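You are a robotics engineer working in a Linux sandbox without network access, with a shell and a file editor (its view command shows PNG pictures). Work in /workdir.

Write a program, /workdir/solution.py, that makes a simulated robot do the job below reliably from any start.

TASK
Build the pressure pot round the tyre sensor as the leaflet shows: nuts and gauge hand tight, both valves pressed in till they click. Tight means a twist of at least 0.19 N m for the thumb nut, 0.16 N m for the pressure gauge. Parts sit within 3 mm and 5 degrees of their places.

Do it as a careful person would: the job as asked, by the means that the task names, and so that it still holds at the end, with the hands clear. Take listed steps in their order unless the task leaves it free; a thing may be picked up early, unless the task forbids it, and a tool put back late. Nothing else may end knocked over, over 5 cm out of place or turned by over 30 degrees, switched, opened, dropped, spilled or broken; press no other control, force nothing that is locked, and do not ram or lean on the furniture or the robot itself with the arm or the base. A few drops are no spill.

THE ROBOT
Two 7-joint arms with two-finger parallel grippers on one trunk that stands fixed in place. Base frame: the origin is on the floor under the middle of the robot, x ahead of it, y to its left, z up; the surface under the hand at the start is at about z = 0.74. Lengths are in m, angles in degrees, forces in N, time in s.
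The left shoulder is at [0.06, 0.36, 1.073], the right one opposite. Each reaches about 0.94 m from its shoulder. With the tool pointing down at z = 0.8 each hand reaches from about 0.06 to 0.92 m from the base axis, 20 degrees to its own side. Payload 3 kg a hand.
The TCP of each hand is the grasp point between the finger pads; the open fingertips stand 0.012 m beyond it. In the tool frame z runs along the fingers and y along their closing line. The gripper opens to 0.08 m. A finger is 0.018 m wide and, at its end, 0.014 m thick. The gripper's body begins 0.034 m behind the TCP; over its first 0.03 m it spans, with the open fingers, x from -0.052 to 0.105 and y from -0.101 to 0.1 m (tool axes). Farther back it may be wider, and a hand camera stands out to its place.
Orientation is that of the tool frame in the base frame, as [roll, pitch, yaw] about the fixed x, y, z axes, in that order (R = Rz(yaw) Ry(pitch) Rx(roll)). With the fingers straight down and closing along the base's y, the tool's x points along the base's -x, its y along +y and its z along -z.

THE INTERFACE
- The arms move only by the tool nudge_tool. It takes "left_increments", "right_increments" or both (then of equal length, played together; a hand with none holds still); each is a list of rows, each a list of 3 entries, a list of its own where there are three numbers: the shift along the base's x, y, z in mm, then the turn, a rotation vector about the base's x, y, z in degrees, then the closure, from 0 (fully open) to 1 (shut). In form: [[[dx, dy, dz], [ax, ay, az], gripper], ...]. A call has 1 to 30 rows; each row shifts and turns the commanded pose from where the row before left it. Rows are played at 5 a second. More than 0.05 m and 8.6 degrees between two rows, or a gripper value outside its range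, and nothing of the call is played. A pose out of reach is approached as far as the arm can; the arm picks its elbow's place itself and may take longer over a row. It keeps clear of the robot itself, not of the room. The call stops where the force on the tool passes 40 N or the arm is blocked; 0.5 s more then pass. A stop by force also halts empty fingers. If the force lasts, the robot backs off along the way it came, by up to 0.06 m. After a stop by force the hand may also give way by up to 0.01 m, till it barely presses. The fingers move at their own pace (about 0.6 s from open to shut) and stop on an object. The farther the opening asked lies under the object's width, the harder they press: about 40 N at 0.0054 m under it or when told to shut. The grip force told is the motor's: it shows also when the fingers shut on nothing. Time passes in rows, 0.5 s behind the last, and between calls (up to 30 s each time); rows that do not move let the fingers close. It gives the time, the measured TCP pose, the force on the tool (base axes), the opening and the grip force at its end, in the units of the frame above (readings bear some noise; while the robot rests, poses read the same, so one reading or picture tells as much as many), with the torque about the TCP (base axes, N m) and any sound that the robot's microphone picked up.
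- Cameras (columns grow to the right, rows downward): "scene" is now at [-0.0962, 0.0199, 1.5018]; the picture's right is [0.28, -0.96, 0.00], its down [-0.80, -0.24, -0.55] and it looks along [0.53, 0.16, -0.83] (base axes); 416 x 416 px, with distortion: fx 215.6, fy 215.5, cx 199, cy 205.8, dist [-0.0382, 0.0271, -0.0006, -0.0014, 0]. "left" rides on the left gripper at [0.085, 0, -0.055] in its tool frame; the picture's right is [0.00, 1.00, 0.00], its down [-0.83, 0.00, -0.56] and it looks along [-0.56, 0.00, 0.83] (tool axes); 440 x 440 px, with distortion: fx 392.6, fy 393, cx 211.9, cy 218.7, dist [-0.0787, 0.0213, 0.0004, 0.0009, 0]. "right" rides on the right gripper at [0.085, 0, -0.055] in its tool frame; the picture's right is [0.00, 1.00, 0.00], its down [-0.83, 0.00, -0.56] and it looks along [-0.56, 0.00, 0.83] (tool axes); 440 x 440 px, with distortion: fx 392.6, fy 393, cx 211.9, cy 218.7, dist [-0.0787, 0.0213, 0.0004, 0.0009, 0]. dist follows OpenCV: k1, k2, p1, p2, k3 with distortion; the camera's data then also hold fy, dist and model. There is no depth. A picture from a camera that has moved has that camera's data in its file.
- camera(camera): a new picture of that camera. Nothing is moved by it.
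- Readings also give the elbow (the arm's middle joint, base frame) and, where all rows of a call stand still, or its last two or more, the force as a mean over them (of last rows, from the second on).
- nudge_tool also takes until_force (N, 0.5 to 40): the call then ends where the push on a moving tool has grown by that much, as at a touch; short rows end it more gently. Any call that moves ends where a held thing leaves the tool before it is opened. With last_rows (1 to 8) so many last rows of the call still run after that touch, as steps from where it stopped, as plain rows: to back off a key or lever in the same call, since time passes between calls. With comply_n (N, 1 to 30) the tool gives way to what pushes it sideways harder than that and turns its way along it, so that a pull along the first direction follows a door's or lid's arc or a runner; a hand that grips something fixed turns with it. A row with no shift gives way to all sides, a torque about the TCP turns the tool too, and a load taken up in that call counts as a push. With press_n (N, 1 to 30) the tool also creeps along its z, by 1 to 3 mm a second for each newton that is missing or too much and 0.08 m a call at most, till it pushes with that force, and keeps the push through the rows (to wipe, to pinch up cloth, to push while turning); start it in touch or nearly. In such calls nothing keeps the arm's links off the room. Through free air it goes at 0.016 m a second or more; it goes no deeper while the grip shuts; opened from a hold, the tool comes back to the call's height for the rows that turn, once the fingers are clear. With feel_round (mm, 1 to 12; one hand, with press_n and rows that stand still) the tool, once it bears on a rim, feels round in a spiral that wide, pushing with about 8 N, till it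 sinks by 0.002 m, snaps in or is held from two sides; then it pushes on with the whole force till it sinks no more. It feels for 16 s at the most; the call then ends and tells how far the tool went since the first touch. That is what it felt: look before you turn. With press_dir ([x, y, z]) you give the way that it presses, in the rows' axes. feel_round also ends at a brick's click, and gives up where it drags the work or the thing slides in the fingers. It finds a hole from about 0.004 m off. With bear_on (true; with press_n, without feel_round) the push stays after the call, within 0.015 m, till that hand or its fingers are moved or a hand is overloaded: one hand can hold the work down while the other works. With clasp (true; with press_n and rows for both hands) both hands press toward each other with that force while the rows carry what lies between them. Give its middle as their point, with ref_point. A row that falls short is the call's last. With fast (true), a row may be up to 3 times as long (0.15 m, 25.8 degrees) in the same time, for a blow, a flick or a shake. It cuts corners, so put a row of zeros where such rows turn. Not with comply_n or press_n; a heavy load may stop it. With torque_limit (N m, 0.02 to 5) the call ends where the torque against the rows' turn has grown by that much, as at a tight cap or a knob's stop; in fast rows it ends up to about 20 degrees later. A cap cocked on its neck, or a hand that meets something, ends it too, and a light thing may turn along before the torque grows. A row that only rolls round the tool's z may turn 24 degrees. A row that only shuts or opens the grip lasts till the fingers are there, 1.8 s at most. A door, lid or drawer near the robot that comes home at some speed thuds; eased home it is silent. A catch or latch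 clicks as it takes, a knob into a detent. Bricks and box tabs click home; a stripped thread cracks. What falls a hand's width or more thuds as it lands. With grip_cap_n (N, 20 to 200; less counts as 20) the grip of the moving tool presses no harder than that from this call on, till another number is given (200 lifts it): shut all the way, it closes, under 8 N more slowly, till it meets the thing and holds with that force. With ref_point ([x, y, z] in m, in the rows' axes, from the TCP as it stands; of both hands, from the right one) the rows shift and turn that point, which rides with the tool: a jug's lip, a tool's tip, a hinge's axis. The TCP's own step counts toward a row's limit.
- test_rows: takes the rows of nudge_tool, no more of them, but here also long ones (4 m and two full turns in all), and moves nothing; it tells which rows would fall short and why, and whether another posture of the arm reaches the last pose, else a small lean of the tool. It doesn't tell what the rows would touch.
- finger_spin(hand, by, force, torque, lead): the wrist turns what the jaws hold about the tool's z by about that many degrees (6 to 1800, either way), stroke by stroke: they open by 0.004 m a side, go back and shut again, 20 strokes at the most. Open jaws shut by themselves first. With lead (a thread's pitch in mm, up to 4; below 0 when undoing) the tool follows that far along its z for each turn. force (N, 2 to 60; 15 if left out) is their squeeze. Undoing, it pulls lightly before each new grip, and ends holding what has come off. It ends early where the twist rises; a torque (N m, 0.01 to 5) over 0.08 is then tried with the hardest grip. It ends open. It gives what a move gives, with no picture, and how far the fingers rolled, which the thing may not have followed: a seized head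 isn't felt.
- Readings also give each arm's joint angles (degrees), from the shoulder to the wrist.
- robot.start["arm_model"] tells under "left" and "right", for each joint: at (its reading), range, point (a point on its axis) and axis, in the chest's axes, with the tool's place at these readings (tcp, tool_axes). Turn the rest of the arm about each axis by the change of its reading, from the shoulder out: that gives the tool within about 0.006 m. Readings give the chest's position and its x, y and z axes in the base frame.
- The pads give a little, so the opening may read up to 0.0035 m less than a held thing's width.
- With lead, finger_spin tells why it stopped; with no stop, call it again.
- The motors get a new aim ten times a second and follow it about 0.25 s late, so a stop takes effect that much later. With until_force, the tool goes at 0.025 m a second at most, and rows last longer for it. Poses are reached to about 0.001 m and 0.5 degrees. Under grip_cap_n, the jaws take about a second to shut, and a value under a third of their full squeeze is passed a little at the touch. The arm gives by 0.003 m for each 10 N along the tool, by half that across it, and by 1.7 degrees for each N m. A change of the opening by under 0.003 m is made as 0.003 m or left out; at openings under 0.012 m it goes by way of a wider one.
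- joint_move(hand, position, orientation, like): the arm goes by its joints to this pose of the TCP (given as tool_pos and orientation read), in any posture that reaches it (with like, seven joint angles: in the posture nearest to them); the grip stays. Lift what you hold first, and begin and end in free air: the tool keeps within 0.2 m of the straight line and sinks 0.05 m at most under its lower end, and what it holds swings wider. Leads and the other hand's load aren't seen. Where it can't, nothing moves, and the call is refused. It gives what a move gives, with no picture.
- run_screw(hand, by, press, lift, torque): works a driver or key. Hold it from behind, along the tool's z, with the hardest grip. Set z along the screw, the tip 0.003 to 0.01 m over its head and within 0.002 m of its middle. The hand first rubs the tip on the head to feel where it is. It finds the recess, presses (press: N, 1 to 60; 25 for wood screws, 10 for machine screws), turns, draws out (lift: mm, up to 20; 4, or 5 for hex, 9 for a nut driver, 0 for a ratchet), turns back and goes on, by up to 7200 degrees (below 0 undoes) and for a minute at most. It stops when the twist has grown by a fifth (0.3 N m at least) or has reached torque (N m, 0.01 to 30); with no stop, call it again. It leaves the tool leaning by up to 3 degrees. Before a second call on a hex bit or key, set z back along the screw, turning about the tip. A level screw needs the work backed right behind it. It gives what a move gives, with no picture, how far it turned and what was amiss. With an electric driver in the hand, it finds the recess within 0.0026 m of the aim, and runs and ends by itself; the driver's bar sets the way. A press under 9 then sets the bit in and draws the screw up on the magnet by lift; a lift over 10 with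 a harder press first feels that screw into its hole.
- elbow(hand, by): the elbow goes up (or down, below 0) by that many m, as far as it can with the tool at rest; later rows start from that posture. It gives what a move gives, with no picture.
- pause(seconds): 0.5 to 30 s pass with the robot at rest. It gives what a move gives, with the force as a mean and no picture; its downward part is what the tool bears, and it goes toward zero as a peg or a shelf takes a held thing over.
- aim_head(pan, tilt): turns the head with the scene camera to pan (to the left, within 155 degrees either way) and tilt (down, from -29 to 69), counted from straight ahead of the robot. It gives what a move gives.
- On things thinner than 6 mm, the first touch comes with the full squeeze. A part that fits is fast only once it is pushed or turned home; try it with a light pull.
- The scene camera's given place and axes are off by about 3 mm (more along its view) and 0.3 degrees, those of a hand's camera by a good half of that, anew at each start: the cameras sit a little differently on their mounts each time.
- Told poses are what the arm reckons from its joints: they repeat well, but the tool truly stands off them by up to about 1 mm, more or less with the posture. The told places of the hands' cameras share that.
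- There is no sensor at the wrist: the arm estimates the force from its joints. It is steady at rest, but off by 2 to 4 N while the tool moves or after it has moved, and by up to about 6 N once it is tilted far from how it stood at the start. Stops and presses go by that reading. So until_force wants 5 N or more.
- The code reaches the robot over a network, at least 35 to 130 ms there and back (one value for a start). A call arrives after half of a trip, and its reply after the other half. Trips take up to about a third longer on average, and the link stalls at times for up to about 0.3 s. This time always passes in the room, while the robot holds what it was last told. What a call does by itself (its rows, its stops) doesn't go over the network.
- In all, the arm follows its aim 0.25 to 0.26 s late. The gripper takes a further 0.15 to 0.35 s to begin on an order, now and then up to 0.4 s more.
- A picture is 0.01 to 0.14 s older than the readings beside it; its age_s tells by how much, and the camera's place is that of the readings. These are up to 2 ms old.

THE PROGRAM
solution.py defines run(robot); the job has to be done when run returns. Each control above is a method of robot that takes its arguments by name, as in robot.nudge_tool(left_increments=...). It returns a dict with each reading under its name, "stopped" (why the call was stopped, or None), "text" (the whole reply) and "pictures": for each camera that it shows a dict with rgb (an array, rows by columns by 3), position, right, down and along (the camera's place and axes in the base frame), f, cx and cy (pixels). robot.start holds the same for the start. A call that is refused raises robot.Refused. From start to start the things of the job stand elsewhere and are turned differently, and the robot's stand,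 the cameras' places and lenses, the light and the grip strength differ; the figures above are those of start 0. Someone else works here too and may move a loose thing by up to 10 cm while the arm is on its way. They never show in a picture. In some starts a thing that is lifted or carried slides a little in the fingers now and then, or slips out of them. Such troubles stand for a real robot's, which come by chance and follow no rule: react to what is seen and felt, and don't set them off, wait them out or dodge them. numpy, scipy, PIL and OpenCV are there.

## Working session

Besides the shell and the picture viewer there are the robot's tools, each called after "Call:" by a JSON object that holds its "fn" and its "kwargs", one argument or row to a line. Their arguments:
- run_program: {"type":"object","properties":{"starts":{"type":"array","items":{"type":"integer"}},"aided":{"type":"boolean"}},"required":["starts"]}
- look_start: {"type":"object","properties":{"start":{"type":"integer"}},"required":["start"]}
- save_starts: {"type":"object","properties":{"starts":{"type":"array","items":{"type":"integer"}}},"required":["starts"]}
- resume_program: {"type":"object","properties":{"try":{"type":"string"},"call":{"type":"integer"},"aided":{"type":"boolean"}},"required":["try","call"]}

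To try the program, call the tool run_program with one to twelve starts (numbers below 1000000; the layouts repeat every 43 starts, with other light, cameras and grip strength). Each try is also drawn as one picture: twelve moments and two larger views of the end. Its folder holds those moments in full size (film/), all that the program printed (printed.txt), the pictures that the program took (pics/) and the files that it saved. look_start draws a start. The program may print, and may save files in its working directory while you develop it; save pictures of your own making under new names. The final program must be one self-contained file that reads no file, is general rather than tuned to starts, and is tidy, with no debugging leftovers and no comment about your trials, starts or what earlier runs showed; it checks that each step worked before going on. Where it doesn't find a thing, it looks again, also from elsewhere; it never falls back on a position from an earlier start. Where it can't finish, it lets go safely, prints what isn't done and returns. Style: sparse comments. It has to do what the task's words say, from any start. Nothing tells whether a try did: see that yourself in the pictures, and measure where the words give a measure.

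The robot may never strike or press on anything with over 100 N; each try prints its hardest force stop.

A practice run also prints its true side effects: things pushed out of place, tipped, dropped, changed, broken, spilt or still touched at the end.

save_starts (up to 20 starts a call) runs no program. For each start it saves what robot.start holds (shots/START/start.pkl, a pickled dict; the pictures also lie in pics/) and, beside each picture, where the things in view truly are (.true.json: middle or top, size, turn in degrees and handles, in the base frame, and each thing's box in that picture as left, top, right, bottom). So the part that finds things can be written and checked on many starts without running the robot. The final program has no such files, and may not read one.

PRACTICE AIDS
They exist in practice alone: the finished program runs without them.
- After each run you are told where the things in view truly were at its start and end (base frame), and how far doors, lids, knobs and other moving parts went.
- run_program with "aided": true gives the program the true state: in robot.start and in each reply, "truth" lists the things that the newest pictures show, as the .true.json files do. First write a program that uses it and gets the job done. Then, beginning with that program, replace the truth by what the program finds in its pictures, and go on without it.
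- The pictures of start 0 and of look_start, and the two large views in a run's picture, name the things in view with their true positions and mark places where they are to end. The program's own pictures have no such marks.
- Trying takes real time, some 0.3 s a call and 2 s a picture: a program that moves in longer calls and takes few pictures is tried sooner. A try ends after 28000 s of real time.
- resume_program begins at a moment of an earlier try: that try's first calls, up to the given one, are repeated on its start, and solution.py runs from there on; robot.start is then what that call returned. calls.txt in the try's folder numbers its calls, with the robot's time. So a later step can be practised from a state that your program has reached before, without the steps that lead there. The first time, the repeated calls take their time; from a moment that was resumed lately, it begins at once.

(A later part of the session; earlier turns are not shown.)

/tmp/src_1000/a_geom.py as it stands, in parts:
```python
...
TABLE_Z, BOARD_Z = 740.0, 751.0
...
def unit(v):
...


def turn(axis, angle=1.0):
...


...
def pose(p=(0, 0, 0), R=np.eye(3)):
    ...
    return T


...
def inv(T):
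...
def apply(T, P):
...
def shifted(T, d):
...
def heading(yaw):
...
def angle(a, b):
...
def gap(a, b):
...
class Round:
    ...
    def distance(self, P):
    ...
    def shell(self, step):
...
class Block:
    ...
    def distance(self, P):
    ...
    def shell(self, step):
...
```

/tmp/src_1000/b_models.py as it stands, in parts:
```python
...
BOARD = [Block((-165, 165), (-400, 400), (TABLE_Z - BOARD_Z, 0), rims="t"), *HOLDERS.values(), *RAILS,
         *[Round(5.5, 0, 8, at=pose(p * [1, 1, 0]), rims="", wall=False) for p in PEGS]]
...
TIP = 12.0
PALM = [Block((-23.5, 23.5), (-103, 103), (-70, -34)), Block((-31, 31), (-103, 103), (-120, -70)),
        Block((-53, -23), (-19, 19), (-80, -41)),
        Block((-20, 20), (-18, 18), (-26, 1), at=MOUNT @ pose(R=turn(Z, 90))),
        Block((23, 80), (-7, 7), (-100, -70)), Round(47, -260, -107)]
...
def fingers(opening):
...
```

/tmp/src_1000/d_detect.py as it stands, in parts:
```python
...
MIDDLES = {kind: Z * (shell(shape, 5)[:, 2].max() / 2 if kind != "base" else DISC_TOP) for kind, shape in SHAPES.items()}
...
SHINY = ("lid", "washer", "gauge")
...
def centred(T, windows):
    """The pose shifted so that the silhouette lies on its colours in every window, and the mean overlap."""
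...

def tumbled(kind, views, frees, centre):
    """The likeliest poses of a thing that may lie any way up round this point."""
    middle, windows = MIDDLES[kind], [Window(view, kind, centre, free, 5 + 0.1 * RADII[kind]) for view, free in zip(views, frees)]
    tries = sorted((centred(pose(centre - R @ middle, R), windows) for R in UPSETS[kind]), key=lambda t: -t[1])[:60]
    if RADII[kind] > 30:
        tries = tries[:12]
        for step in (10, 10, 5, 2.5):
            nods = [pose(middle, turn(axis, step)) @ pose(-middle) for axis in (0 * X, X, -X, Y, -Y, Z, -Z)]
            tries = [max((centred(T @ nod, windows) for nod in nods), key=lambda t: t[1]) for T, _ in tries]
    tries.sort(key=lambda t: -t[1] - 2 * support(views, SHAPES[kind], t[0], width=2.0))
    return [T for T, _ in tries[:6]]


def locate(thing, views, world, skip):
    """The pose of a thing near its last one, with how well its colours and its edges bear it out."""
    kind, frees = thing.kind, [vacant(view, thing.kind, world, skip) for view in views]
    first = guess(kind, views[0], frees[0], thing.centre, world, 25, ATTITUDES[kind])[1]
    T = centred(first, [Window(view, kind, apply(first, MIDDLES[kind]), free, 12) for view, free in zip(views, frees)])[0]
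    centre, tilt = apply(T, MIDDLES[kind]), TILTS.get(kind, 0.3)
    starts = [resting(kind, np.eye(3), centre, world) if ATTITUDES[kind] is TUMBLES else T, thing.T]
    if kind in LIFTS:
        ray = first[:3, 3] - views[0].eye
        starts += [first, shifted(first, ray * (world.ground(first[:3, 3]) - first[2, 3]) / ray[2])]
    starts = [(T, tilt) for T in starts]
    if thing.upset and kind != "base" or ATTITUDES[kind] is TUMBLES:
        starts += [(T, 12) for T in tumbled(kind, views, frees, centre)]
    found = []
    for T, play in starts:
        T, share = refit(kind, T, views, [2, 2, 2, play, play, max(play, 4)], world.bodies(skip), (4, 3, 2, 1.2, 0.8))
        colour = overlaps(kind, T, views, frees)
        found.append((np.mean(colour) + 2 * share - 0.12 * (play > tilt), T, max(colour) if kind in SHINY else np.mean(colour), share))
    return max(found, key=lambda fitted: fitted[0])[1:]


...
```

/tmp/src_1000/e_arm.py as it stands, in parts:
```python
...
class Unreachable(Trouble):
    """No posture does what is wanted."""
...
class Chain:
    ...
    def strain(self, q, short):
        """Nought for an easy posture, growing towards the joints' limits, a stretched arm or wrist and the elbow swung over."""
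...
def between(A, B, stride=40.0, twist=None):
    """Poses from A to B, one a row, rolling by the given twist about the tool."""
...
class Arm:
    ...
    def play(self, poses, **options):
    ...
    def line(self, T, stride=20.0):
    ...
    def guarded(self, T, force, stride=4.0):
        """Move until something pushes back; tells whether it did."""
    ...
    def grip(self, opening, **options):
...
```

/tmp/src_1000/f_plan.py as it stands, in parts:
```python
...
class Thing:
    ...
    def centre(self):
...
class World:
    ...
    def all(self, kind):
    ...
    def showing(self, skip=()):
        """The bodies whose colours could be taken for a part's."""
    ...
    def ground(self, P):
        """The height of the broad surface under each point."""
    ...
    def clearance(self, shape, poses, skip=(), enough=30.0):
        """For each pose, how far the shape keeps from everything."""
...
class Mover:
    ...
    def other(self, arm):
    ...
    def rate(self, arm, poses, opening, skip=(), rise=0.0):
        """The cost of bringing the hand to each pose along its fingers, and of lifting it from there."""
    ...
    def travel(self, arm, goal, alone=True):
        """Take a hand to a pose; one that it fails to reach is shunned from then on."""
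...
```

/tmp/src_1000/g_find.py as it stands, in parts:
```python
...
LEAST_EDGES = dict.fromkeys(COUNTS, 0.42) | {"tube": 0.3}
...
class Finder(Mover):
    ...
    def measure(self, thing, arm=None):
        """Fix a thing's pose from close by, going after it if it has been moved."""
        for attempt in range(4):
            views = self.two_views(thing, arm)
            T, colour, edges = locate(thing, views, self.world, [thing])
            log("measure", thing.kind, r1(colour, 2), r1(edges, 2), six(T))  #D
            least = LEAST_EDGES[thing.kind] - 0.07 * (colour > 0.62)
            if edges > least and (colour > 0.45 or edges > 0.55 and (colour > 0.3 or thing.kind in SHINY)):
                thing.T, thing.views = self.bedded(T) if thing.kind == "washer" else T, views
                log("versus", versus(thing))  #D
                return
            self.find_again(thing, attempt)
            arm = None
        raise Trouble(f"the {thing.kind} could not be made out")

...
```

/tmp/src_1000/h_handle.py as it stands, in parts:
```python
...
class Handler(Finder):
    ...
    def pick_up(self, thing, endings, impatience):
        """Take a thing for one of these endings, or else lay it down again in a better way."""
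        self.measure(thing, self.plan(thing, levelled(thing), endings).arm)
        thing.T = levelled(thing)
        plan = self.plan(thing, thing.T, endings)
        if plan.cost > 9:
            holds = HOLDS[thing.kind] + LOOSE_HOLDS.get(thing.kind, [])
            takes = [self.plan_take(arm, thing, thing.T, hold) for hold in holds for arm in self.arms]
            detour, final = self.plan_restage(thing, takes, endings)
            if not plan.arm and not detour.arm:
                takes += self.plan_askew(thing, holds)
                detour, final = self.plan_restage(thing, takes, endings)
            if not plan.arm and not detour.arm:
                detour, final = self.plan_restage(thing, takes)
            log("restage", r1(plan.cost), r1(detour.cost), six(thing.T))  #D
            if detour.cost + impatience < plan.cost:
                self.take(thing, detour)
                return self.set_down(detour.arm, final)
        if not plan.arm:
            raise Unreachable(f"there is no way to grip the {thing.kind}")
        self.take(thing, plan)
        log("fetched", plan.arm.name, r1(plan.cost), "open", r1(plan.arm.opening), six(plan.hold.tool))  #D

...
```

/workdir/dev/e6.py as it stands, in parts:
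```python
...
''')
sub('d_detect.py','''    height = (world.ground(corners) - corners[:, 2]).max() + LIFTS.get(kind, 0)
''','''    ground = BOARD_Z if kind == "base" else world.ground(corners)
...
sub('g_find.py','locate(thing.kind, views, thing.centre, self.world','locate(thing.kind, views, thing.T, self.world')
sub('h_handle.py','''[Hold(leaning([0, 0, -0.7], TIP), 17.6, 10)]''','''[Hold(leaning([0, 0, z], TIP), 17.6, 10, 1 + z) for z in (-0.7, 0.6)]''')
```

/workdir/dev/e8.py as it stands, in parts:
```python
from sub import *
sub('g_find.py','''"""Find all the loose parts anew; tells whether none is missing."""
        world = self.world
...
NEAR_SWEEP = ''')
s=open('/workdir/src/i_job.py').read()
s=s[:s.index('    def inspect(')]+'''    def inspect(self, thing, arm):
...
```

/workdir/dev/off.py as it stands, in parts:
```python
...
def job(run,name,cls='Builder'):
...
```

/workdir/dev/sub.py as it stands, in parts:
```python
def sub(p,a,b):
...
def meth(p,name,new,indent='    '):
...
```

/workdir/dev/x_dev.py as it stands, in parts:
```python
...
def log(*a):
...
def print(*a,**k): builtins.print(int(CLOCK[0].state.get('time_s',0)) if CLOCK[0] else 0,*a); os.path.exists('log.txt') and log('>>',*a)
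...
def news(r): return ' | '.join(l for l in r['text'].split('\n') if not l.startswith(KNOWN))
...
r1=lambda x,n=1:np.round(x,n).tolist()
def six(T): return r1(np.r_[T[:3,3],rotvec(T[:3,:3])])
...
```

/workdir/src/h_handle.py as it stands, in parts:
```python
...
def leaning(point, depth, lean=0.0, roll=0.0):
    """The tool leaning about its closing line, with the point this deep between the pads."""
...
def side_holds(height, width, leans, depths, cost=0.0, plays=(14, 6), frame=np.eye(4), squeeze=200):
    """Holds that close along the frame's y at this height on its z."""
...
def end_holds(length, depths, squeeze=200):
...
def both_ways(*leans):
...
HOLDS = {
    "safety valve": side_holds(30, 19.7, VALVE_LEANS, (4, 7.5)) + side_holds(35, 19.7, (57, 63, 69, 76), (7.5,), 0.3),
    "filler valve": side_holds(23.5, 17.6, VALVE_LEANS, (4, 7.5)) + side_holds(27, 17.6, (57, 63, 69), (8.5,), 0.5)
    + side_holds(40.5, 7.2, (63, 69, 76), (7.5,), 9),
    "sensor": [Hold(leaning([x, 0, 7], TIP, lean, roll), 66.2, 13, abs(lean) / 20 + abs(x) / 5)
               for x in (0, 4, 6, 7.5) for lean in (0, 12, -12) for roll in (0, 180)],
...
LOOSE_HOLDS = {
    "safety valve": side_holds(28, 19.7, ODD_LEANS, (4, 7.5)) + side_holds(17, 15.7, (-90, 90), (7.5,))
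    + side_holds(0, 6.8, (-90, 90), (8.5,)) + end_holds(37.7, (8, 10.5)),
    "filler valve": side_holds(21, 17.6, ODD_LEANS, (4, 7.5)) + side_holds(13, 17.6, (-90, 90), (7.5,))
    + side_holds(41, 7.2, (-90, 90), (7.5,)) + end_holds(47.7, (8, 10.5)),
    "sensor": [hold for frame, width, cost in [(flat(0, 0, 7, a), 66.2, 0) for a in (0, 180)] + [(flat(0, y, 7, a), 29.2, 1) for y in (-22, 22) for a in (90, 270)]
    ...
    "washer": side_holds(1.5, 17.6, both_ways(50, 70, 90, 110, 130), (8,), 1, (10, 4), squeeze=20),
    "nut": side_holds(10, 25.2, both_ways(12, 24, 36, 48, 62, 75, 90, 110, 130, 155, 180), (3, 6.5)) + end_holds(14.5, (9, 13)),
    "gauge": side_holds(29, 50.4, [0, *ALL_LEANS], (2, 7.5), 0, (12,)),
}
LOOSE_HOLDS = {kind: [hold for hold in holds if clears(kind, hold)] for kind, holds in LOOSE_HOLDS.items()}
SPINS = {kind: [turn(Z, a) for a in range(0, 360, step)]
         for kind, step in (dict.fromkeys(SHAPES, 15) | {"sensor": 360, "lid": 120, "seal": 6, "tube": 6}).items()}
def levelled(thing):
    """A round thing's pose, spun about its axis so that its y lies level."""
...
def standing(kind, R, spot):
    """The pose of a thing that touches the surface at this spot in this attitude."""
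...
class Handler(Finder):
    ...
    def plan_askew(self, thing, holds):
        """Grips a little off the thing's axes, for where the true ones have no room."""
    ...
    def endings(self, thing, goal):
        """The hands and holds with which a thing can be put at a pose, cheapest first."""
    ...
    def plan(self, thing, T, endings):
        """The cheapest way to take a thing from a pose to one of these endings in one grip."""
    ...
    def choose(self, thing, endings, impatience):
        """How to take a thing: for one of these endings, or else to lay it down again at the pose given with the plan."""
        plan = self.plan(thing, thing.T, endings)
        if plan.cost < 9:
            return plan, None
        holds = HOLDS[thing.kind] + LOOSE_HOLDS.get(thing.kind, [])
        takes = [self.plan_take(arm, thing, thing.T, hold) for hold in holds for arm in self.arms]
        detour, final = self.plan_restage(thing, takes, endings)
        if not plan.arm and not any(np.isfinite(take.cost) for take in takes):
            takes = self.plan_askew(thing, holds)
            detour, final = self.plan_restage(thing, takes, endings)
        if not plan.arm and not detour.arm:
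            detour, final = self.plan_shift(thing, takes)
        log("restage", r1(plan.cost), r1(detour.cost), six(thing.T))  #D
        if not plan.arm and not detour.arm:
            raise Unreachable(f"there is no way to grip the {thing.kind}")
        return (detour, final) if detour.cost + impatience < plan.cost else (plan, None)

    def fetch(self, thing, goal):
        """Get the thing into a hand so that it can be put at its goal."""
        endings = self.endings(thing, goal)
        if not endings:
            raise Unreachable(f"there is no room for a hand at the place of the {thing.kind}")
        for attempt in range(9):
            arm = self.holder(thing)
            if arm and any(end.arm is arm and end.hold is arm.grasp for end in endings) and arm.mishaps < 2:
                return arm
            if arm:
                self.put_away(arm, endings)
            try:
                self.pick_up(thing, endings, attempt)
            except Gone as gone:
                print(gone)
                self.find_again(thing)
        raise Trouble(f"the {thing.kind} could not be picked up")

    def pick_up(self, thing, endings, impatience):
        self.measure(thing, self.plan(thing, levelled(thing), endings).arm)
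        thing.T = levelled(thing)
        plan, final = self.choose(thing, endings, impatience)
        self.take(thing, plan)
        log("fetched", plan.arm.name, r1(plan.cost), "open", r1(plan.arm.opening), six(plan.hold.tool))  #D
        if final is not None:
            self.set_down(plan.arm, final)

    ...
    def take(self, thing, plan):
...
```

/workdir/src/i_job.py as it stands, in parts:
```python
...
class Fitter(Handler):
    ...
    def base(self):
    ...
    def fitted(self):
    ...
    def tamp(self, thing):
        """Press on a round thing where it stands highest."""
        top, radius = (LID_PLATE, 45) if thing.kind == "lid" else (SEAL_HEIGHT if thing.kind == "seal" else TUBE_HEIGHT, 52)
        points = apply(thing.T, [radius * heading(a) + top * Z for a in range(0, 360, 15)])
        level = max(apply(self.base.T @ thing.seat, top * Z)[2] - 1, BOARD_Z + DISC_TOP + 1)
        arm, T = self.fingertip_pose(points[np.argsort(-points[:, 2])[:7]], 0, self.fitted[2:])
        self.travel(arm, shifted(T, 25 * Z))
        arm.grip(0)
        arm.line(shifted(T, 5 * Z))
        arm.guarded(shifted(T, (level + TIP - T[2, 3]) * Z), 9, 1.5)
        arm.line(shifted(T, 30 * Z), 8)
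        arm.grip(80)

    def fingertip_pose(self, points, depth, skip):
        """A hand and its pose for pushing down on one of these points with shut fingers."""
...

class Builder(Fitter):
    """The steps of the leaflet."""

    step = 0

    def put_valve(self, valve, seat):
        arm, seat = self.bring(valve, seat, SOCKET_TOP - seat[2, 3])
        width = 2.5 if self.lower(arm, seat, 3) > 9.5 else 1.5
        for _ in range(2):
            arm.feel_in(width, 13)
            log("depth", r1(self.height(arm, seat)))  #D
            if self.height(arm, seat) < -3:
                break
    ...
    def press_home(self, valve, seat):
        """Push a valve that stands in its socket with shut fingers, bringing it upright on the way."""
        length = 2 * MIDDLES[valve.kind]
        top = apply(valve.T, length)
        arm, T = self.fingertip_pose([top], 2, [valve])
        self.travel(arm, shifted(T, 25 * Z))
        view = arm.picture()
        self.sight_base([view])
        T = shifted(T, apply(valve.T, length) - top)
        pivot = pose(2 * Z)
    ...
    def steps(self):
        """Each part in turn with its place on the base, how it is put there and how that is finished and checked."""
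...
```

View /workdir/v/m1.jpg

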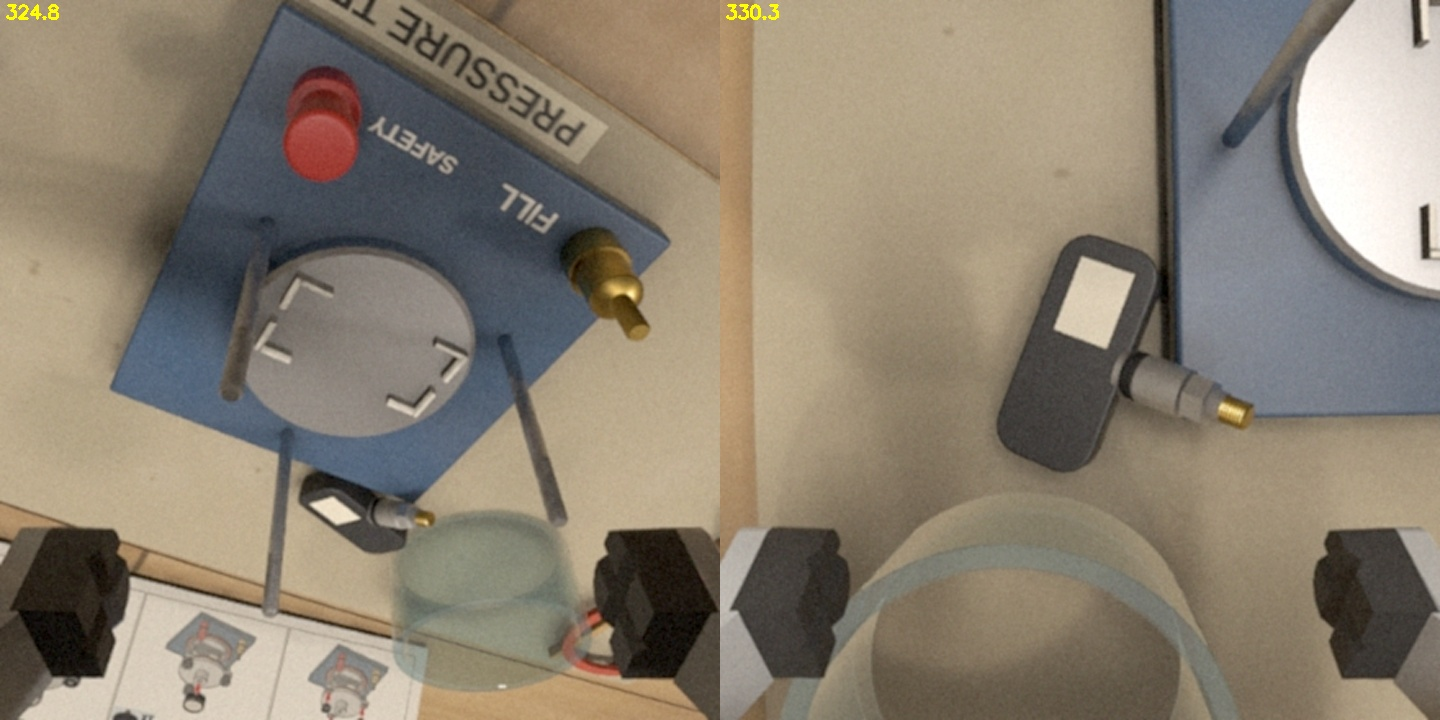

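```bash
cd /workdir/dev; export PYTHONPATH=.:$PYTHONPATH; cat > /tmp/ed2.py <<'E'
from sub import *
meth('i_job.py','fingertip_pose','')
s=open('/workdir/src/i_job.py').read().replace('\n\n\n\nclass Builder','\n\n\nclass Builder'); open('/workdir/src/i_job.py','w').write(s)
sub('i_job.py','''        arm, T = self.fingertip_pose(points[np.argsort(-points[:, 2])[:7]], 0, self.fitted[2:])''','''        arm, T = self.fingertip_pose(points[np.argsort(-points[:, 2])[:7]], 0 * Z, self.fitted[2:])''')
sub('i_job.py','self.fingertip_pose([top], 2, [valve])','self.fingertip_pose([top], -2 * Z, [valve])')
sub('h_handle.py','''    def fetch(self, thing, goal):''','''    def fingertip_pose(self, points, stroke, skip, leans=(0, 10, -10)):
        """A hand and its pose for pushing down on one of these points with shut fingers, with room for this stroke."""
        poses = np.array([leaning(point, TIP, lean, roll) @ pose(8 * X * np.sign(lean) * (abs(lean) > 10))
                          for point in points for lean in leans for roll in range(0, 360, 15)])
        options = [(np.max([self.rate(arm, pose(d) @ poses, opening, skip) for d, opening in ((0 * Z, 0), (stroke, 0), (25 * Z, 80))], 0)
                    + 200 * (1 + poses[:, 2, 2]) + gap(arm.aim[:3, 3], points[0]) / 300, arm) for arm in self.arms]
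        cost, arm = min(options, key=lambda option: option[0].min())
        if not np.isfinite(cost.min()):
            raise Unreachable("there is no way to press there")
        return arm, poses[cost.argmin()]

    def drag(self, thing):
        """Press on a thing that has no room for the fingers round it and draw it out into the open."""
        body = apply(thing.T, shell(thing.shape, 3))
        others = [(BOARD[1:], self.world.board)] + [other.body for other in self.world.things if other is not thing]
        stroke = max((35 * heading(a) for a in range(0, 360, 15)),
                     key=lambda d: sum(np.sort(distance(body + share * d, others))[:len(body) // 8].mean() for share in (0.2, 0.6, 1)))
        crown = body[np.linalg.norm((body - thing.centre)[:, :2], axis=1) < 10]
        top = np.array([*thing.centre[:2], crown[:, 2].max()])
        arm, T = self.fingertip_pose([top, top + 4 * unit(stroke)], stroke, [thing], (0, 20, -20, 35, 45))
        self.travel(arm, shifted(T, 25 * Z))
        arm.grip(0)
        arm.line(shifted(T, 5 * Z))
        if arm.guarded(shifted(T, (max(-9, self.world.ground(top) - top[2])) * Z), 5, 1.2):
            arm.play(between(arm.aim, shifted(arm.aim, stroke), 3), press_n=6, press_dir=[0, 0, -1])
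            thing.T = shifted(thing.T, stroke)
        log("drag", r1(stroke), six(T), six(arm.tool), news(self.link.state))  #D
        thing.upset = True
        arm.line(shifted(arm.aim, 30 * Z), 8)
        arm.grip(80)

    def fetch(self, thing, goal):''')
sub('h_handle.py','''        if not plan.arm and not detour.arm:
            raise Unreachable(f"there is no way to grip the {thing.kind}")
''','')
sub('h_handle.py','''        self.take(thing, plan)
        log("fetched"''','''        if not plan.arm:
            return self.drag(thing)
        self.take(thing, plan)
        log("fetched"''')
sub('g_find.py','''            if edges > least and (colour > 0.45 or edges > 0.55 and (colour > 0.3 or thing.kind in SHINY)):''','''            clear = edges > LEAST_EDGES[thing.kind] + 0.13 and (colour > 0.3 or thing.kind in (*SHINY, "tube"))
            if clear or edges > least and colour > 0.45:''')
E
python3 /tmp/ed2.py; cat > /tmp/g4.py <<'E'
from off import *
import time
for R,k,kind in [('041_start26','k07_gaveup','washer'),('041_start26','k08_gaveup','washer'),('041_start26','k09_gaveup','washer'),('041_start7','k02_gaveup','sensor')]:
    g,j=job(R,k); globals().update({k:v for k,v in g.items() if k not in('job','run')})
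    t=min([t for t in j.world.all(kind) if t.seat is None],key=lambda t:gap(t.centre,j.base.centre))
    j.world.things=[o for o in j.world.things if o is t or o.kind!='washer']
    class Stop(Exception): pass
    def trav(arm,T): print(R,k,arm.name,six(inv(j.base.T)@shifted(T,-25*Z)),'lean',round(angle(T[:3,2],-Z)),'thing',r1(apply(inv(j.base.T),t.centre)),'tips',r1([apply(inv(j.base.T)@shifted(T,-25*Z),[x,0,12]) for x in(-9,9)]),time.time()-t0); raise Stop
    j.travel=trav; t0=time.time()
    try: j.drag(t)
    except Stop: pass
    except Trouble as e: print(R,k,e)
E
OFFLINE=1 python3 /tmp/g4.py 2>&1 | grep -v "REPLAY\|^restage"; grep -n "" ../runs/041_start14/log.txt | awk -F: '$2+0>1330 && $2+0<1520' | cut -c1-190
```

```text
0 041_start26 k07_gaveup right [11.5, -105.7, 17.4, -131.7, 100.8, 23.1] lean 20 thing [9.0, -106.9, 1.9] tips [[8.3, -93.5, 9.3], [12.7, -109.8, 3.1]] 2.453368902206421
0 041_start26 k08_gaveup right [-29.5, -100.9, 17.1, -73.8, -128.4, -23.8] lean 35 thing [-32.4, -97.7, 0.9] tips [[-29.1, -101.3, 2.1], [-36.6, -88.6, 12.4]] 2.156430721282959
0 041_start26 k09_gaveup right [-24.3, -89.3, 30.1, -90.9, -118.9, -29.3] lean 35 thing [-26.2, -85.5, 6.9] tips [[-24.0, -89.7, 15.1], [-28.0, -75.6, 25.5]] 1.620534896850586
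0 041_start7 k02_gaveup left [106.5, 60.1, 31.2, 143.6, 108.5, 0.3] lean 0 thing [106.5, 60.1, 16.5] tips [[104.0, 51.5, 19.2], [109.0, 68.8, 19.2]] 1.6028316020965576
302:1331 confirm 0.92 0.0 0.56
303:1343 fetched left 0.8 open 25.0 [0.0, 0.0, 17.0, 0.0, 180.0, 0.0]
304:1349 grip 0.49 [-0.3, -0.0, -0.0, -0.0, -2.1, -0.0] 25.0
305:1349 base 0.46 [1.2, -1.9, -1.5, -0.1, -0.0, 0.3]
306:1351 grip 0.49 [-0.2, -0.0, 0.1, -0.0, -0.2, 0.0] 25.0
307:1351 base 0.5 [0.0, -0.1, 0.1, -0.1, -0.0, -0.0]
308:1357 lower True [0.9, -0.3, 5.8] [-0.2, 2.0, 2.5]
309:1359 roll [0.3, -1.3, 5.6] [-1.1, 4.1, 3.2] 25.0
310:1360 roll [-1.1, -1.2, 5.5] [-2.2, 5.6, 5.6] 25.0
311:1362 roll [-1.6, 0.5, 5.1] [-1.9, 5.0, 5.2] 25.0
312:1363 roll [-0.6, 1.7, 5.0] [1.0, 7.0, 5.1] 25.0
313:1365 pull 5.0 5.0 [0.4, 3.2, 1.0]
314:1391 base 0.68 [-0.0, -0.5, 0.3, -0.0, -0.0, -0.1]
315:1391 inspect 0.54 [-0.0, -1.4, 2.5, -2.7, 0.4, 0.0] TRUE d=[1.0, -1.7, -0.7] tilt 0/3 yaw -114.0 z 0.856
316:1391 STEP 12 nut
317:1397 measure nut 0.8 0.52 [441.4, 54.6, 744.3, -23.8, -36.3, -3.9]
318:1397 versus TRUE d=[0.4, -0.6, -0.5] tilt 45/43 yaw 174.0 z 0.75
319:1397 restage inf inf [441.4, 54.6, 744.3, -54.0, 17.2, 135.9]
320:1397 >> nut: there is no way to grip the nut
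321:1397 TROUBLE pick_up < fetch < _dfetch < bring < start_thread
322:1425 short [0.1, 1.1, 3.7, -0.2, -0.3, 0.2] None
323:1426 base 0.65 [-0.2, -0.4, 0.0, -0.1, -0.0, 0.1]
324:1433 measure nut 0.8 0.61 [441.8, 54.5, 745.5, -26.0, -35.6, -2.0]
325:1433 versus TRUE d=[0.8, -0.4, 0.6] tilt 45/44 yaw 174.0 z 0.75
326:1433 restage inf inf [441.8, 54.5, 745.5, -54.2, 18.2, 134.0]
327:1433 >> nut: there is no way to grip the nut
328:1433 TROUBLE pick_up < fetch < _dfetch < bring < start_thread
329:1461 short [0.9, 1.8, 3.4, -0.0, 0.1, -0.2] None
330:1462 base 0.64 [0.4, 0.1, -0.2, -0.0, -0.1, -0.0]
331:1465 elbow 35.4 [7.0, 38.0, 25.0, 88.0, -17.0, 63.0, -173.0] [18.0, 36.0, 11.0, 88.0, -8.0, 62.0, -179.0] [0.5, 0.7, -0.8, -0.0, 0.1, -0.4]
332:1470 measure nut 0.8 0.59 [441.8, 54.5, 745.7, -25.5, -35.8, -1.7]
333:1470 versus TRUE d=[0.8, -0.6, 0.9] tilt 45/43 yaw 174.0 z 0.75
334:1470 restage inf 29.2 [441.8, 54.5, 745.7, -54.4, 17.9, 134.7]
335:1479 confirm 0.75 0.6 0.63
336:1494 grip 0.44 [-1.7, -0.0, 2.2, 2.6, 3.5, -2.1] 23.2
337:1508 measure nut 0.49 0.55 [636.8, 124.5, 839.4, 0.9, -0.9, -0.0]
338:1508 versus TRUE d=[0.7, -0.6, -0.4] tilt 0/1 yaw -136.0 z 0.847
339:1515 confirm 0.63 4.8 0.48
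```

```bash
cd /workdir/dev; export PYTHONPATH=.:$PYTHONPATH; cat > /tmp/g5.py <<'E'
from off import *
import time
g,j=job('041_start14','k12_step'); globals().update({k:v for k,v in g.items() if k not in('job','run')}); kind='nut'
t=[t for t in j.world.all(kind) if t.seat is None][0]
print(six(j.base.T),six(j.world.board))
for p in ([441.4, 54.6, 744.3, -23.8, -36.3, -3.9],[441.8, 54.5, 745.7, -25.5, -35.8, -1.7]):
    t.T=pose(p[:3],turn(p[3:])); t.T=levelled(t)
    print(r1(inv(j.base.T)@t.T,2))
    out=[]
    for h in HOLDS[kind]+LOOSE_HOLDS[kind]:
        P=np.array([t.T@pose(R=S)@h.tool for S in SPINS[kind]]); P=P[P[:,2,2]<0.05]
        if len(P):
            f=j.world.clearance(fingers(h.gape),P,[t],3); p=j.world.clearance(PALM,P,[t],14)
            for a,b,T in zip(f,p,P): out.append((min(a-.4,b-2.5),a,b,h.width,h.gape,six(h.tool),r1(T[2,1:3],2),T))
    out.sort(key=lambda o:-o[0])
    for o in out[:8]: print(r1(o[:5]),o[5:7],[r1(j.strain(a,o[7][None])) for a in j.arms],[r1(j.rate(a,o[7][None],o[4],[t])) for a in j.arms])
    E=j.endings(t,j.base.T@pose(j.steps()[12][1])); t0=time.time(); p,f=j.choose(t,E,0); print(p.cost,time.time()-t0)
E
OFFLINE=1 python3 /tmp/g5.py 2>&1 | grep -v "REPLAY\|^restage"; python3 pv.py 041_start14 1394 1397
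```

```text
0 [615.5, 88.8, 751.0, -0.3, -0.2, 0.4] [613.9, 88.8, 751.0, -0.0, -0.0, 0.0]
0 [[-0.59, -0.58, -0.56, -174.34], [0.43, -0.81, 0.4, -32.86], [-0.68, -0.0, 0.73, -6.4], [0.0, 0.0, 0.0, 1.0]]
0 [-1.5, -1.1, 14.0, 25.2, 31.2] ([-3.8, 0.0, 15.3, 0.0, 144.0, 0.0], [-0.18, -0.98]) [[0.8], [2.0]] [[inf], [inf]]
0 [-1.5, -1.1, 14.0, 25.2, 31.2] ([3.8, 0.0, 15.3, -0.0, -144.0, -0.0], [0.18, -0.98]) [[inf], [2.0]] [[inf], [inf]]
0 [-1.7, -1.3, 14.0, 25.2, 39.2] ([3.8, 0.0, 15.3, -0.0, -144.0, -0.0], [0.18, -0.98]) [[inf], [2.0]] [[inf], [inf]]
0 [-1.7, -1.3, 14.0, 25.2, 39.2] ([-3.8, 0.0, 15.3, 0.0, 144.0, 0.0], [-0.18, -0.98]) [[0.8], [2.0]] [[inf], [inf]]
0 [-2.4, -2.0, 14.0, 25.2, 31.2] ([-2.6, 0.0, 15.9, 0.0, 156.0, 0.0], [-0.18, -0.93]) [[0.0], [6.2]] [[inf], [inf]]
0 [-2.4, -2.0, 14.0, 25.2, 31.2] ([2.6, 0.0, 15.9, -0.0, -156.0, -0.0], [0.18, -0.93]) [[inf], [6.2]] [[inf], [inf]]
0 [-2.6, -2.2, 14.0, 25.2, 39.2] ([-4.8, 0.0, 14.3, 0.0, 132.0, 0.0], [-0.18, -0.98]) [[2.3], [0.0]] [[inf], [inf]]
0 [-2.6, -2.2, 14.0, 25.2, 39.2] ([4.8, 0.0, 14.3, -0.0, -132.0, -0.0], [0.18, -0.98]) [[2.9], [0.0]] [[inf], [inf]]
0 inf 1.4280085563659668
0 [[-0.58, -0.6, -0.55, -173.94], [0.44, -0.8, 0.41, -32.97], [-0.69, -0.0, 0.72, -5.0], [0.0, 0.0, 0.0, 1.0]]
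0 [-0.1, 0.3, 14.0, 25.2, 31.2] ([-3.8, 0.0, 15.3, 0.0, 144.0, 0.0], [-0.18, -0.98]) [[0.6], [2.3]] [[inf], [inf]]
0 [-0.1, 0.3, 14.0, 25.2, 31.2] ([3.8, 0.0, 15.3, -0.0, -144.0, -0.0], [0.18, -0.98]) [[inf], [2.3]] [[inf], [inf]]
0 [-0.4, 0.0, 14.0, 25.2, 39.2] ([-3.8, 0.0, 15.3, 0.0, 144.0, 0.0], [-0.18, -0.98]) [[0.6], [2.3]] [[inf], [inf]]
0 [-0.4, 0.0, 14.0, 25.2, 39.2] ([3.8, 0.0, 15.3, -0.0, -144.0, -0.0], [0.18, -0.98]) [[inf], [2.3]] [[inf], [inf]]
0 [-1.1, -0.7, 14.0, 25.2, 31.2] ([-2.6, 0.0, 15.9, 0.0, 156.0, 0.0], [-0.18, -0.93]) [[0.0], [6.4]] [[inf], [inf]]
0 [-1.1, -0.7, 14.0, 25.2, 31.2] ([2.6, 0.0, 15.9, -0.0, -156.0, -0.0], [0.18, -0.93]) [[inf], [6.4]] [[inf], [inf]]
0 [-1.1, -0.7, 14.0, 25.2, 39.2] ([-4.8, 0.0, 14.3, 0.0, 132.0, 0.0], [-0.18, -0.98]) [[2.3], [0.0]] [[inf], [inf]]
0 [-1.1, -0.7, 14.0, 25.2, 39.2] ([4.8, 0.0, 14.3, -0.0, -132.0, -0.0], [0.18, -0.98]) [[3.2], [0.0]] [[inf], [inf]]
0 29.031378762619344 2.0815374851226807
```

View /workdir/v/m.jpg

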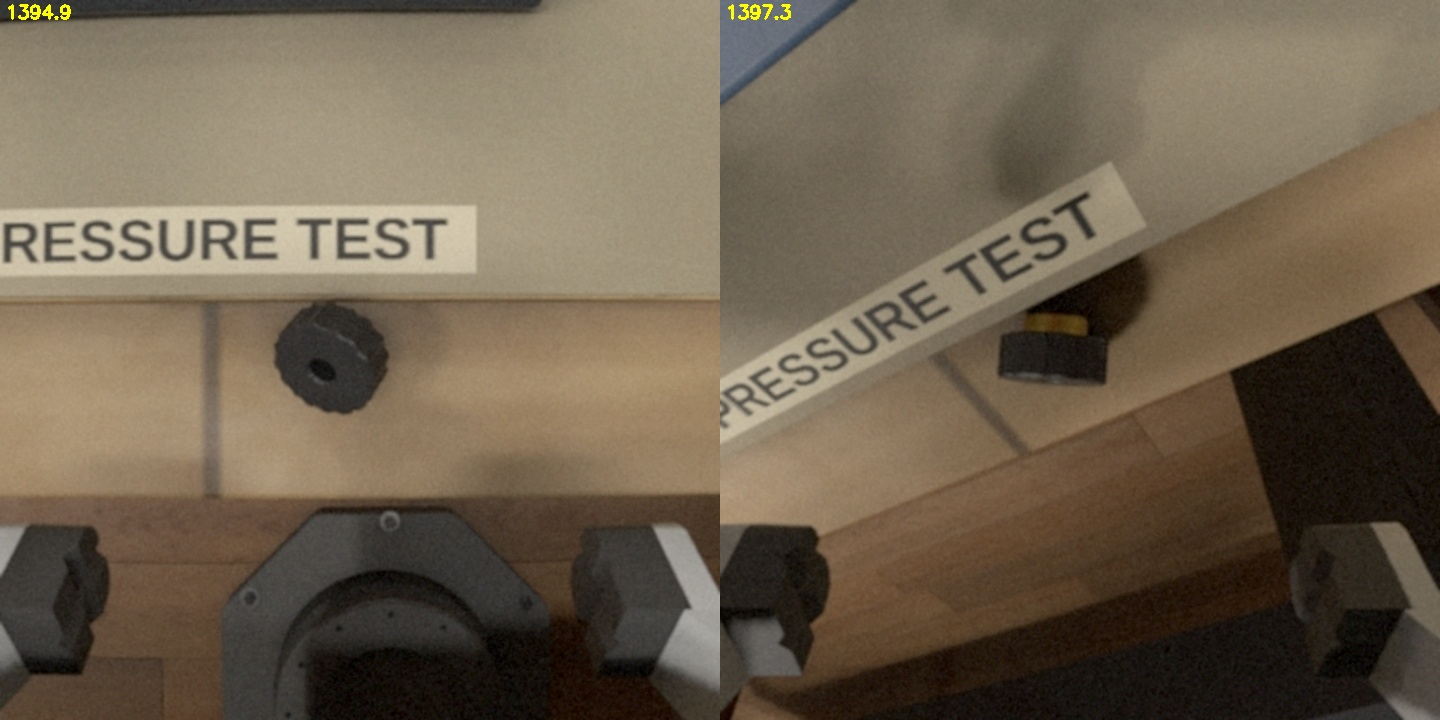

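```bash
cd /workdir/dev; cat jq2.py | head -60; cat lay.py | head -30
```

```text
"how well a local solver foretells the joints"
import sys,glob,pickle
from off import *
g={}
exec(compile('\n\n'.join(open(f).read() for f in sorted(glob.glob('/workdir/src/*.py'))+['/workdir/dev/x_dev.py']),'src','exec'),g)
from scipy.spatial.transform import Rotation
pose,turn=g['pose'],g['turn']
for run in sys.argv[1:]:
  d,start,tape=load(run)
  model=start.get('arm_model') or pickle.load(open(glob.glob(d+'/k*.pkl')[0],'rb'))['arm_model']
  last=start if 'time_s' in start else None
  for n,k,r in tape:
    if isinstance(r,str) or 'time_s' not in r: continue
    for h in('left','right'):
        if h+'_increments' in k and last and not r['stopped'] or (h+'_increments' in k and last and len(k[h+'_increments'])>8):
            ch=g['Chain'](model[h],pose(1000*np.array(r['chest position']),np.array(r['chest axes']).T))
            q=np.array(last[h+'_joint angles'])[None]; q0=q.copy()
            R,p,_,_=ch.forward(q); T=pose(p[0],R[0]); m6=1e3
            for sh,ro,_ in k[h+'_increments']:
                for _ in range(2):
                    T=pose(T[:3,3]+np.array(sh)/2,turn(np.array(ro)/2)@T[:3,:3]); q,s=ch.solve(T[None],q,3); m6=min(m6,abs(q[0,5]))
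            real=np.array(r[h+'_joint angles'])
            if abs(real-q0).max()>25: print(run,'%4.0f'%r['time_s'],h[0],'from',q0[0].round().astype(int),'real',real.round().astype(int),'err',(q[0]-real).round().astype(int),'min|q6| %.0f'%m6)
    last=r
import json,numpy as np,pickle,glob,collections
def things(s):
    out=[]
    for c in ('scene','left','right'):
        for x in json.load(open(f'/workdir/shots/{s}/pics/000_{c}.true.json'))['things']:
            if not any(y['name']==x['name'] and y['centre']==x['centre'] for y in out): out.append(x)
    return out
if __name__=='__main__':
    D=collections.defaultdict(list)
    for s in range(43):
        t=things(s)
        b=[x for x in t if x['name']=='beige parts board']
        if not b: print(s,'no board',[x['name'] for x in t]); continue
        b=b[0]
        a=np.radians(b['yaw']+90); R=np.array([[np.cos(a),-np.sin(a)],[np.sin(a),np.cos(a)]])
        if s>34: print(s,b['centre'],b['yaw'])
        for x in t:
            p=R.T@(np.array(x['centre'][:2])-b['centre'][:2])
            D[x['name']].append((s,round(p[0]*1000),round(p[1]*1000),round(x['centre'][2]*1000),round(x['yaw']-b['yaw']),x['tilt'],x['centre'][:2]))
    for k,v in D.items():
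        print(k,len(v))
        if k in('thumb nut','filler valve','safety valve','sealed tyre sensor'):
            print('  ',' '.join(f"{a[0]}:({a[1]},{a[2]},{a[3]};{a[4]},{a[5]})" for a in v))
        else:
            A=np.array([a[1:6] for a in v]); print('  ',A.min(0),A.max(0), A[:6].tolist())
        A=np.array([a[6] for a in v]); print('   world',A.min(0),A.max(0))
```

```bash
cd /workdir/dev; export PYTHONPATH=.:$PYTHONPATH; cat > /tmp/ed3.py <<'E'
from sub import *
sub('h_handle.py','''(3, 6.5)) + end_holds(14.5, (9, 13)),''','''(3, 6.5))
    + side_holds(10.5, 25.2, both_ways(24, 36, 48, 62, 90), (9,), 1, (6,)) + end_holds(14.5, (9, 13)),''')
sub('h_handle.py','''        if not plan.arm and not any(np.isfinite(take.cost) for take in takes):
            takes = self.plan_askew(thing, holds)
''','''        if min(plan.cost, detour.cost) > 25:
            takes += self.plan_askew(thing, holds)
''')
sub('h_handle.py','''        body = apply(thing.T, shell(thing.shape, 3))
        others = [(BOARD[1:], self.world.board)] + [other.body for other in self.world.things if other is not thing]
''','''        world, body = self.world, apply(thing.T, shell(thing.shape, 3))
        others = [(BOARD[int(world.ground(thing.centre) > TABLE_Z):], world.board), *world.showing([thing])]
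''')
sub('h_handle.py','(max(-9, self.world.ground(top) - top[2])) * Z','max(-9, world.ground(top) - top[2]) * Z')
E
python3 /tmp/ed3.py; cat > /tmp/g6.py <<'E'
from off import *
import time
g,j=job('041_start14','k12_step'); globals().update({k:v for k,v in g.items() if k not in('job','run')}); kind='nut'
t=[t for t in j.world.all(kind) if t.seat is None][0]; rng=np.random.default_rng(1)
E=j.endings(t,j.base.T@pose(j.steps()[12][1]))
for n in range(14):
    az=rng.uniform(0,360); R=turn(Z,az)@turn(Y,44) if n%4 else turn(Z,az)@turn(Y,90)
    y=rng.uniform(-250,250); p=apply(j.world.board,[-165,y,0]); T=standing(kind,R,np.array([p[0]-30,p[1],740.]))
    while distance(apply(T,shell(t.shape,2)),[(BOARD,j.world.board)]).min()>0.5: T=shifted(T,.4*X)
    t.T=shifted(T,-1.2*Z); t.T=levelled(t); t0=time.time(); p,f=j.choose(t,E,0)
    print(n,int(az),int(y),int(angle(R[:,2],Z)),r1(p.cost),p.hold and (p.hold.width,p.hold.gape,six(p.hold.tool)),f is not None and six(f),r1(time.time()-t0))
E
OFFLINE=1 python3 /tmp/g6.py 2>&1 | grep -v "REPLAY\|^restage"
```

```text
0 0 184 225 89 17.3 (25.2, 31.2, [9.0, 0.0, 10.5, -0.0, -90.0, -0.0]) [633.6, 122.5, 840.1, 0.0, 0.0, 60.0] 1.3
0 1 51 224 44 17.7 (25.2, 31.2, [6.7, 0.0, 16.5, -0.0, -132.0, -0.0]) [488.9, -86.2, 751.0, -0.0, -0.0, -150.0] 1.5
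0 2 112 -38 44 13.5 (25.2, 31.2, [-6.3, 2.3, 16.5, 155.0, -27.3, 69.0]) [488.9, -86.2, 751.0, 0.0, 0.0, 30.0] 4.3
0 3 297 -45 44 12.1 (25.2, 31.2, [6.7, 0.0, 16.5, -0.0, -132.0, -0.0]) [488.9, -86.2, 751.0, 0.0, 0.0, 150.0] 2.3
0 4 197 -236 89 9.2 (25.2, 31.2, [-7.9, 0.0, 14.7, 0.0, 118.0, 0.0]) [633.6, 122.5, 840.1, -0.0, -0.0, -120.0] 1.7
0 5 271 19 44 13.4 (25.2, 31.2, [-6.3, -2.3, 16.5, -155.0, -27.3, -69.0]) [488.9, -86.2, 751.0, 0.0, 0.0, -30.0] 3.7
0 6 118 144 44 14.6 (25.2, 31.2, [-6.3, 2.3, 16.5, 23.0, 130.4, -10.2]) [634.0, 56.7, 839.9, 0.0, 0.0, 150.0] 6.1
0 7 109 -23 44 13.7 (25.2, 31.2, [-6.3, 2.3, 16.5, 155.0, -27.3, 69.0]) [488.9, -86.2, 751.0, 0.0, 0.0, 30.0] 5.1
0 8 48 -48 89 16.1 (25.2, 31.2, [9.0, 0.0, 10.5, -0.0, -90.0, -0.0]) [634.0, 56.7, 839.9, 0.0, 0.0, -60.0] 1.3
0 9 73 -118 44 13.9 (25.2, 31.2, [-6.3, 2.3, 16.5, 155.0, -27.3, 69.0]) [488.9, -86.2, 751.0, 0.0, 0.0, 0.0] 4.4
0 10 270 -109 44 14.2 (25.2, 31.2, [-6.3, -2.3, 16.5, -155.0, -27.3, -69.0]) [488.9, -86.2, 751.0, 0.0, 0.0, -30.0] 4.8
0 11 174 240 44 8.4 (25.2, 31.2, [7.9, 0.0, 14.7, -0.0, -118.0, -0.0]) [487.4, -86.2, 752.5, 18.8, -0.0, 179.0] 4.4
0 12 346 112 89 25.4 (25.2, 31.2, [-9.0, 0.0, 10.5, 0.0, 90.0, 0.0]) [634.4, 123.8, 841.6, 12.6, 7.3, -119.5] 4.5
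0 13 194 -111 44 4.7 (25.2, 31.2, [0.0, 0.0, 17.0, 0.0, 180.0, 0.0]) False 0.0
```

```bash
cd /workdir/dev; export PYTHONPATH=.:$PYTHONPATH; cat > /tmp/ed4.py <<'E'
from sub import *
sub('d_detect.py','''def tumbled(kind, views, frees, centre):''','''def nodded(kind, T, step, axes):
    return [T @ pose(MIDDLES[kind], turn(axis, step)) @ pose(-MIDDLES[kind]) for axis in axes]


def tumbled(kind, views, frees, centre):''')
sub('d_detect.py','''            nods = [pose(middle, turn(axis, step)) @ pose(-middle) for axis in (0 * X, X, -X, Y, -Y, Z, -Z)]
            tries = [max((centred(T @ nod, windows) for nod in nods), key=lambda t: t[1]) for T, _ in tries]
''','''            tries = [max((centred(U, windows) for U in nodded(kind, T, step, (0 * X, X, -X, Y, -Y, Z, -Z))), key=lambda t: t[1]) for T, _ in tries]
''')
sub('d_detect.py','''    starts = [(T, tilt) for T in starts]
''','''    if kind == "sensor":
        starts += nodded(kind, T, 14, (X, -X, Y, -Y))
    starts = [(T, tilt) for T in starts]
''')
E
python3 /tmp/ed4.py; grep -h -A1 "measure sensor" ../runs/03[6-9]*/log.txt ../runs/04*/log.txt | grep -v "^--" | cut -c1-120 | head -40; grep -l "measure sensor" ../runs/03[6-9]*/log.txt ../runs/04*/log.txt | tr '\n' ' '
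```

```text
 285 measure sensor 0.8 0.78 [489.5, 334.9, 750.6, -0.5, 0.1, -0.1]
 285 versus TRUE d=[-19.4, -1.0, -1.0] tilt 0/0 yaw -90.0 z 0.764
 796 measure sensor 0.76 0.7 [475.5, 355.1, 750.6, 0.5, 0.5, 13.5]
 796 versus TRUE d=[-17.4, -4.0, -1.0] tilt 0/0 yaw -77.0 z 0.764
 272 measure sensor 0.73 0.73 [559.7, 293.1, 751.3, 0.2, 0.0, 73.6]
 272 versus TRUE d=[-4.3, -18.0, -0.3] tilt 0/0 yaw -16.0 z 0.764
 328 measure sensor 0.76 0.73 [606.5, 350.9, 751.0, 0.1, 0.1, 90.3]
 328 versus TRUE d=[0.5, -19.1, -0.6] tilt 0/0 yaw 0.0 z 0.764
 374 measure sensor 0.75 0.74 [713.2, 64.2, 751.1, -0.6, -0.6, 156.7]
 374 versus TRUE d=[17.1, -6.9, -0.5] tilt 0/0 yaw 67.0 z 0.764
 435 measure sensor 0.65 0.69 [489.9, -186.0, 750.4, 0.3, 0.5, -119.9]
 435 versus TRUE d=[8.9, 15.9, -1.2] tilt 0/0 yaw 150.0 z 0.764
 364 measure sensor 0.67 0.75 [520.4, 235.0, 750.5, -0.1, 0.6, 125.1]
 364 versus TRUE d=[11.5, -14.9, -1.1] tilt 0/0 yaw 35.0 z 0.764
 323 measure sensor 0.79 0.64 [677.7, 42.5, 750.4, -0.2, -0.4, -92.2]
 323 versus TRUE d=[0.7, 18.6, -1.2] tilt 0/0 yaw 178.0 z 0.764
 405 measure sensor 0.68 0.62 [488.5, -133.7, 749.9, 0.0, -0.3, 0.3]
 405 versus TRUE d=[-18.5, 0.3, -1.7] tilt 0/0 yaw -90.0 z 0.764
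 571 measure sensor 0.76 0.66 [475.4, 355.3, 750.7, 0.7, 0.8, 13.4]
 571 versus TRUE d=[-17.4, -3.8, -0.9] tilt 0/1 yaw -77.0 z 0.764
 215 measure sensor 0.73 0.7 [739.2, 54.8, 750.7, 0.5, 0.7, -44.7]
 215 versus TRUE d=[-12.7, 11.7, -0.9] tilt 0/0 yaw -134.0 z 0.764
 406 measure sensor 0.71 0.75 [524.6, 239.6, 750.6, -0.1, 0.4, -66.8]
 406 versus TRUE d=[-7.3, 16.6, -1.0] tilt 0/0 yaw -157.0 z 0.764
 420 measure sensor 0.81 0.76 [621.4, 244.2, 750.4, -0.6, -0.7, -64.9]
 420 versus TRUE d=[-8.6, 16.4, -1.2] tilt 0/0 yaw -155.0 z 0.764
 232 measure sensor 0.79 0.63 [599.6, 240.3, 750.2, -0.0, -0.4, -80.4]
 232 versus TRUE d=[-2.5, 18.3, -1.4] tilt 0/0 yaw -171.0 z 0.764
 429 measure sensor 0.72 0.75 [487.4, 21.8, 747.7, -8.9, -12.6, 63.4]
 429 versus TRUE d=[-7.8, -17.0, -2.4] tilt 14/14 yaw -26.0 z 0.762
 459 measure sensor 0.75 0.68 [540.3, -122.7, 749.6, -0.2, 0.2, 0.0]
 459 versus TRUE d=[-17.6, -0.6, -2.0] tilt 0/0 yaw -90.0 z 0.764
 384 measure sensor 0.75 0.66 [493.0, 269.1, 750.6, -0.6, -0.5, -160.3]
 384 versus TRUE d=[17.0, 6.2, -1.0] tilt 0/0 yaw 110.0 z 0.764
 348 measure sensor 0.71 0.6 [536.3, 211.6, 746.3, 2.9, -13.8, -17.5]
 348 versus TRUE d=[-16.7, 4.5, -5.7] tilt 18/14 yaw -107.0 z 0.764
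 376 measure sensor 0.73 0.75 [449.9, 364.1, 750.4, 0.3, -0.1, -46.7]
 376 versus TRUE d=[-12.1, 14.1, -1.2] tilt 0/0 yaw -137.0 z 0.764
 347 measure sensor 0.72 0.62 [398.9, 223.6, 749.7, 17.8, -12.3, -112.1]
 347 versus TRUE d=[7.0, 16.7, 1.5] tilt 18/18 yaw 156.0 z 0.76
../runs/037_start24/log.txt ../runs/037_start3/log.txt ../runs/037_start6/log.txt ../runs/038_start10/log.txt ../runs/038_start13/log.txt ../runs/038_start25/log.txt ../runs/038_start3/log.txt ../runs/038_start30/log.txt ../runs/038_start4/log.txt ../runs/038_start7/log.txt ../runs/039_start18/log.txt ../runs/039_start31/log.txt ../runs/039_start38/log.txt ../runs/040_start16/log.txt ../runs/040_start22/log.txt ../runs/040_start37/log.txt ../runs/040_start41/log.txt ../runs/041_start14/log.txt ../runs/041_start26/log.txt ../runs/041_start27/log.txt ../runs/041_start7/log.txt 
```

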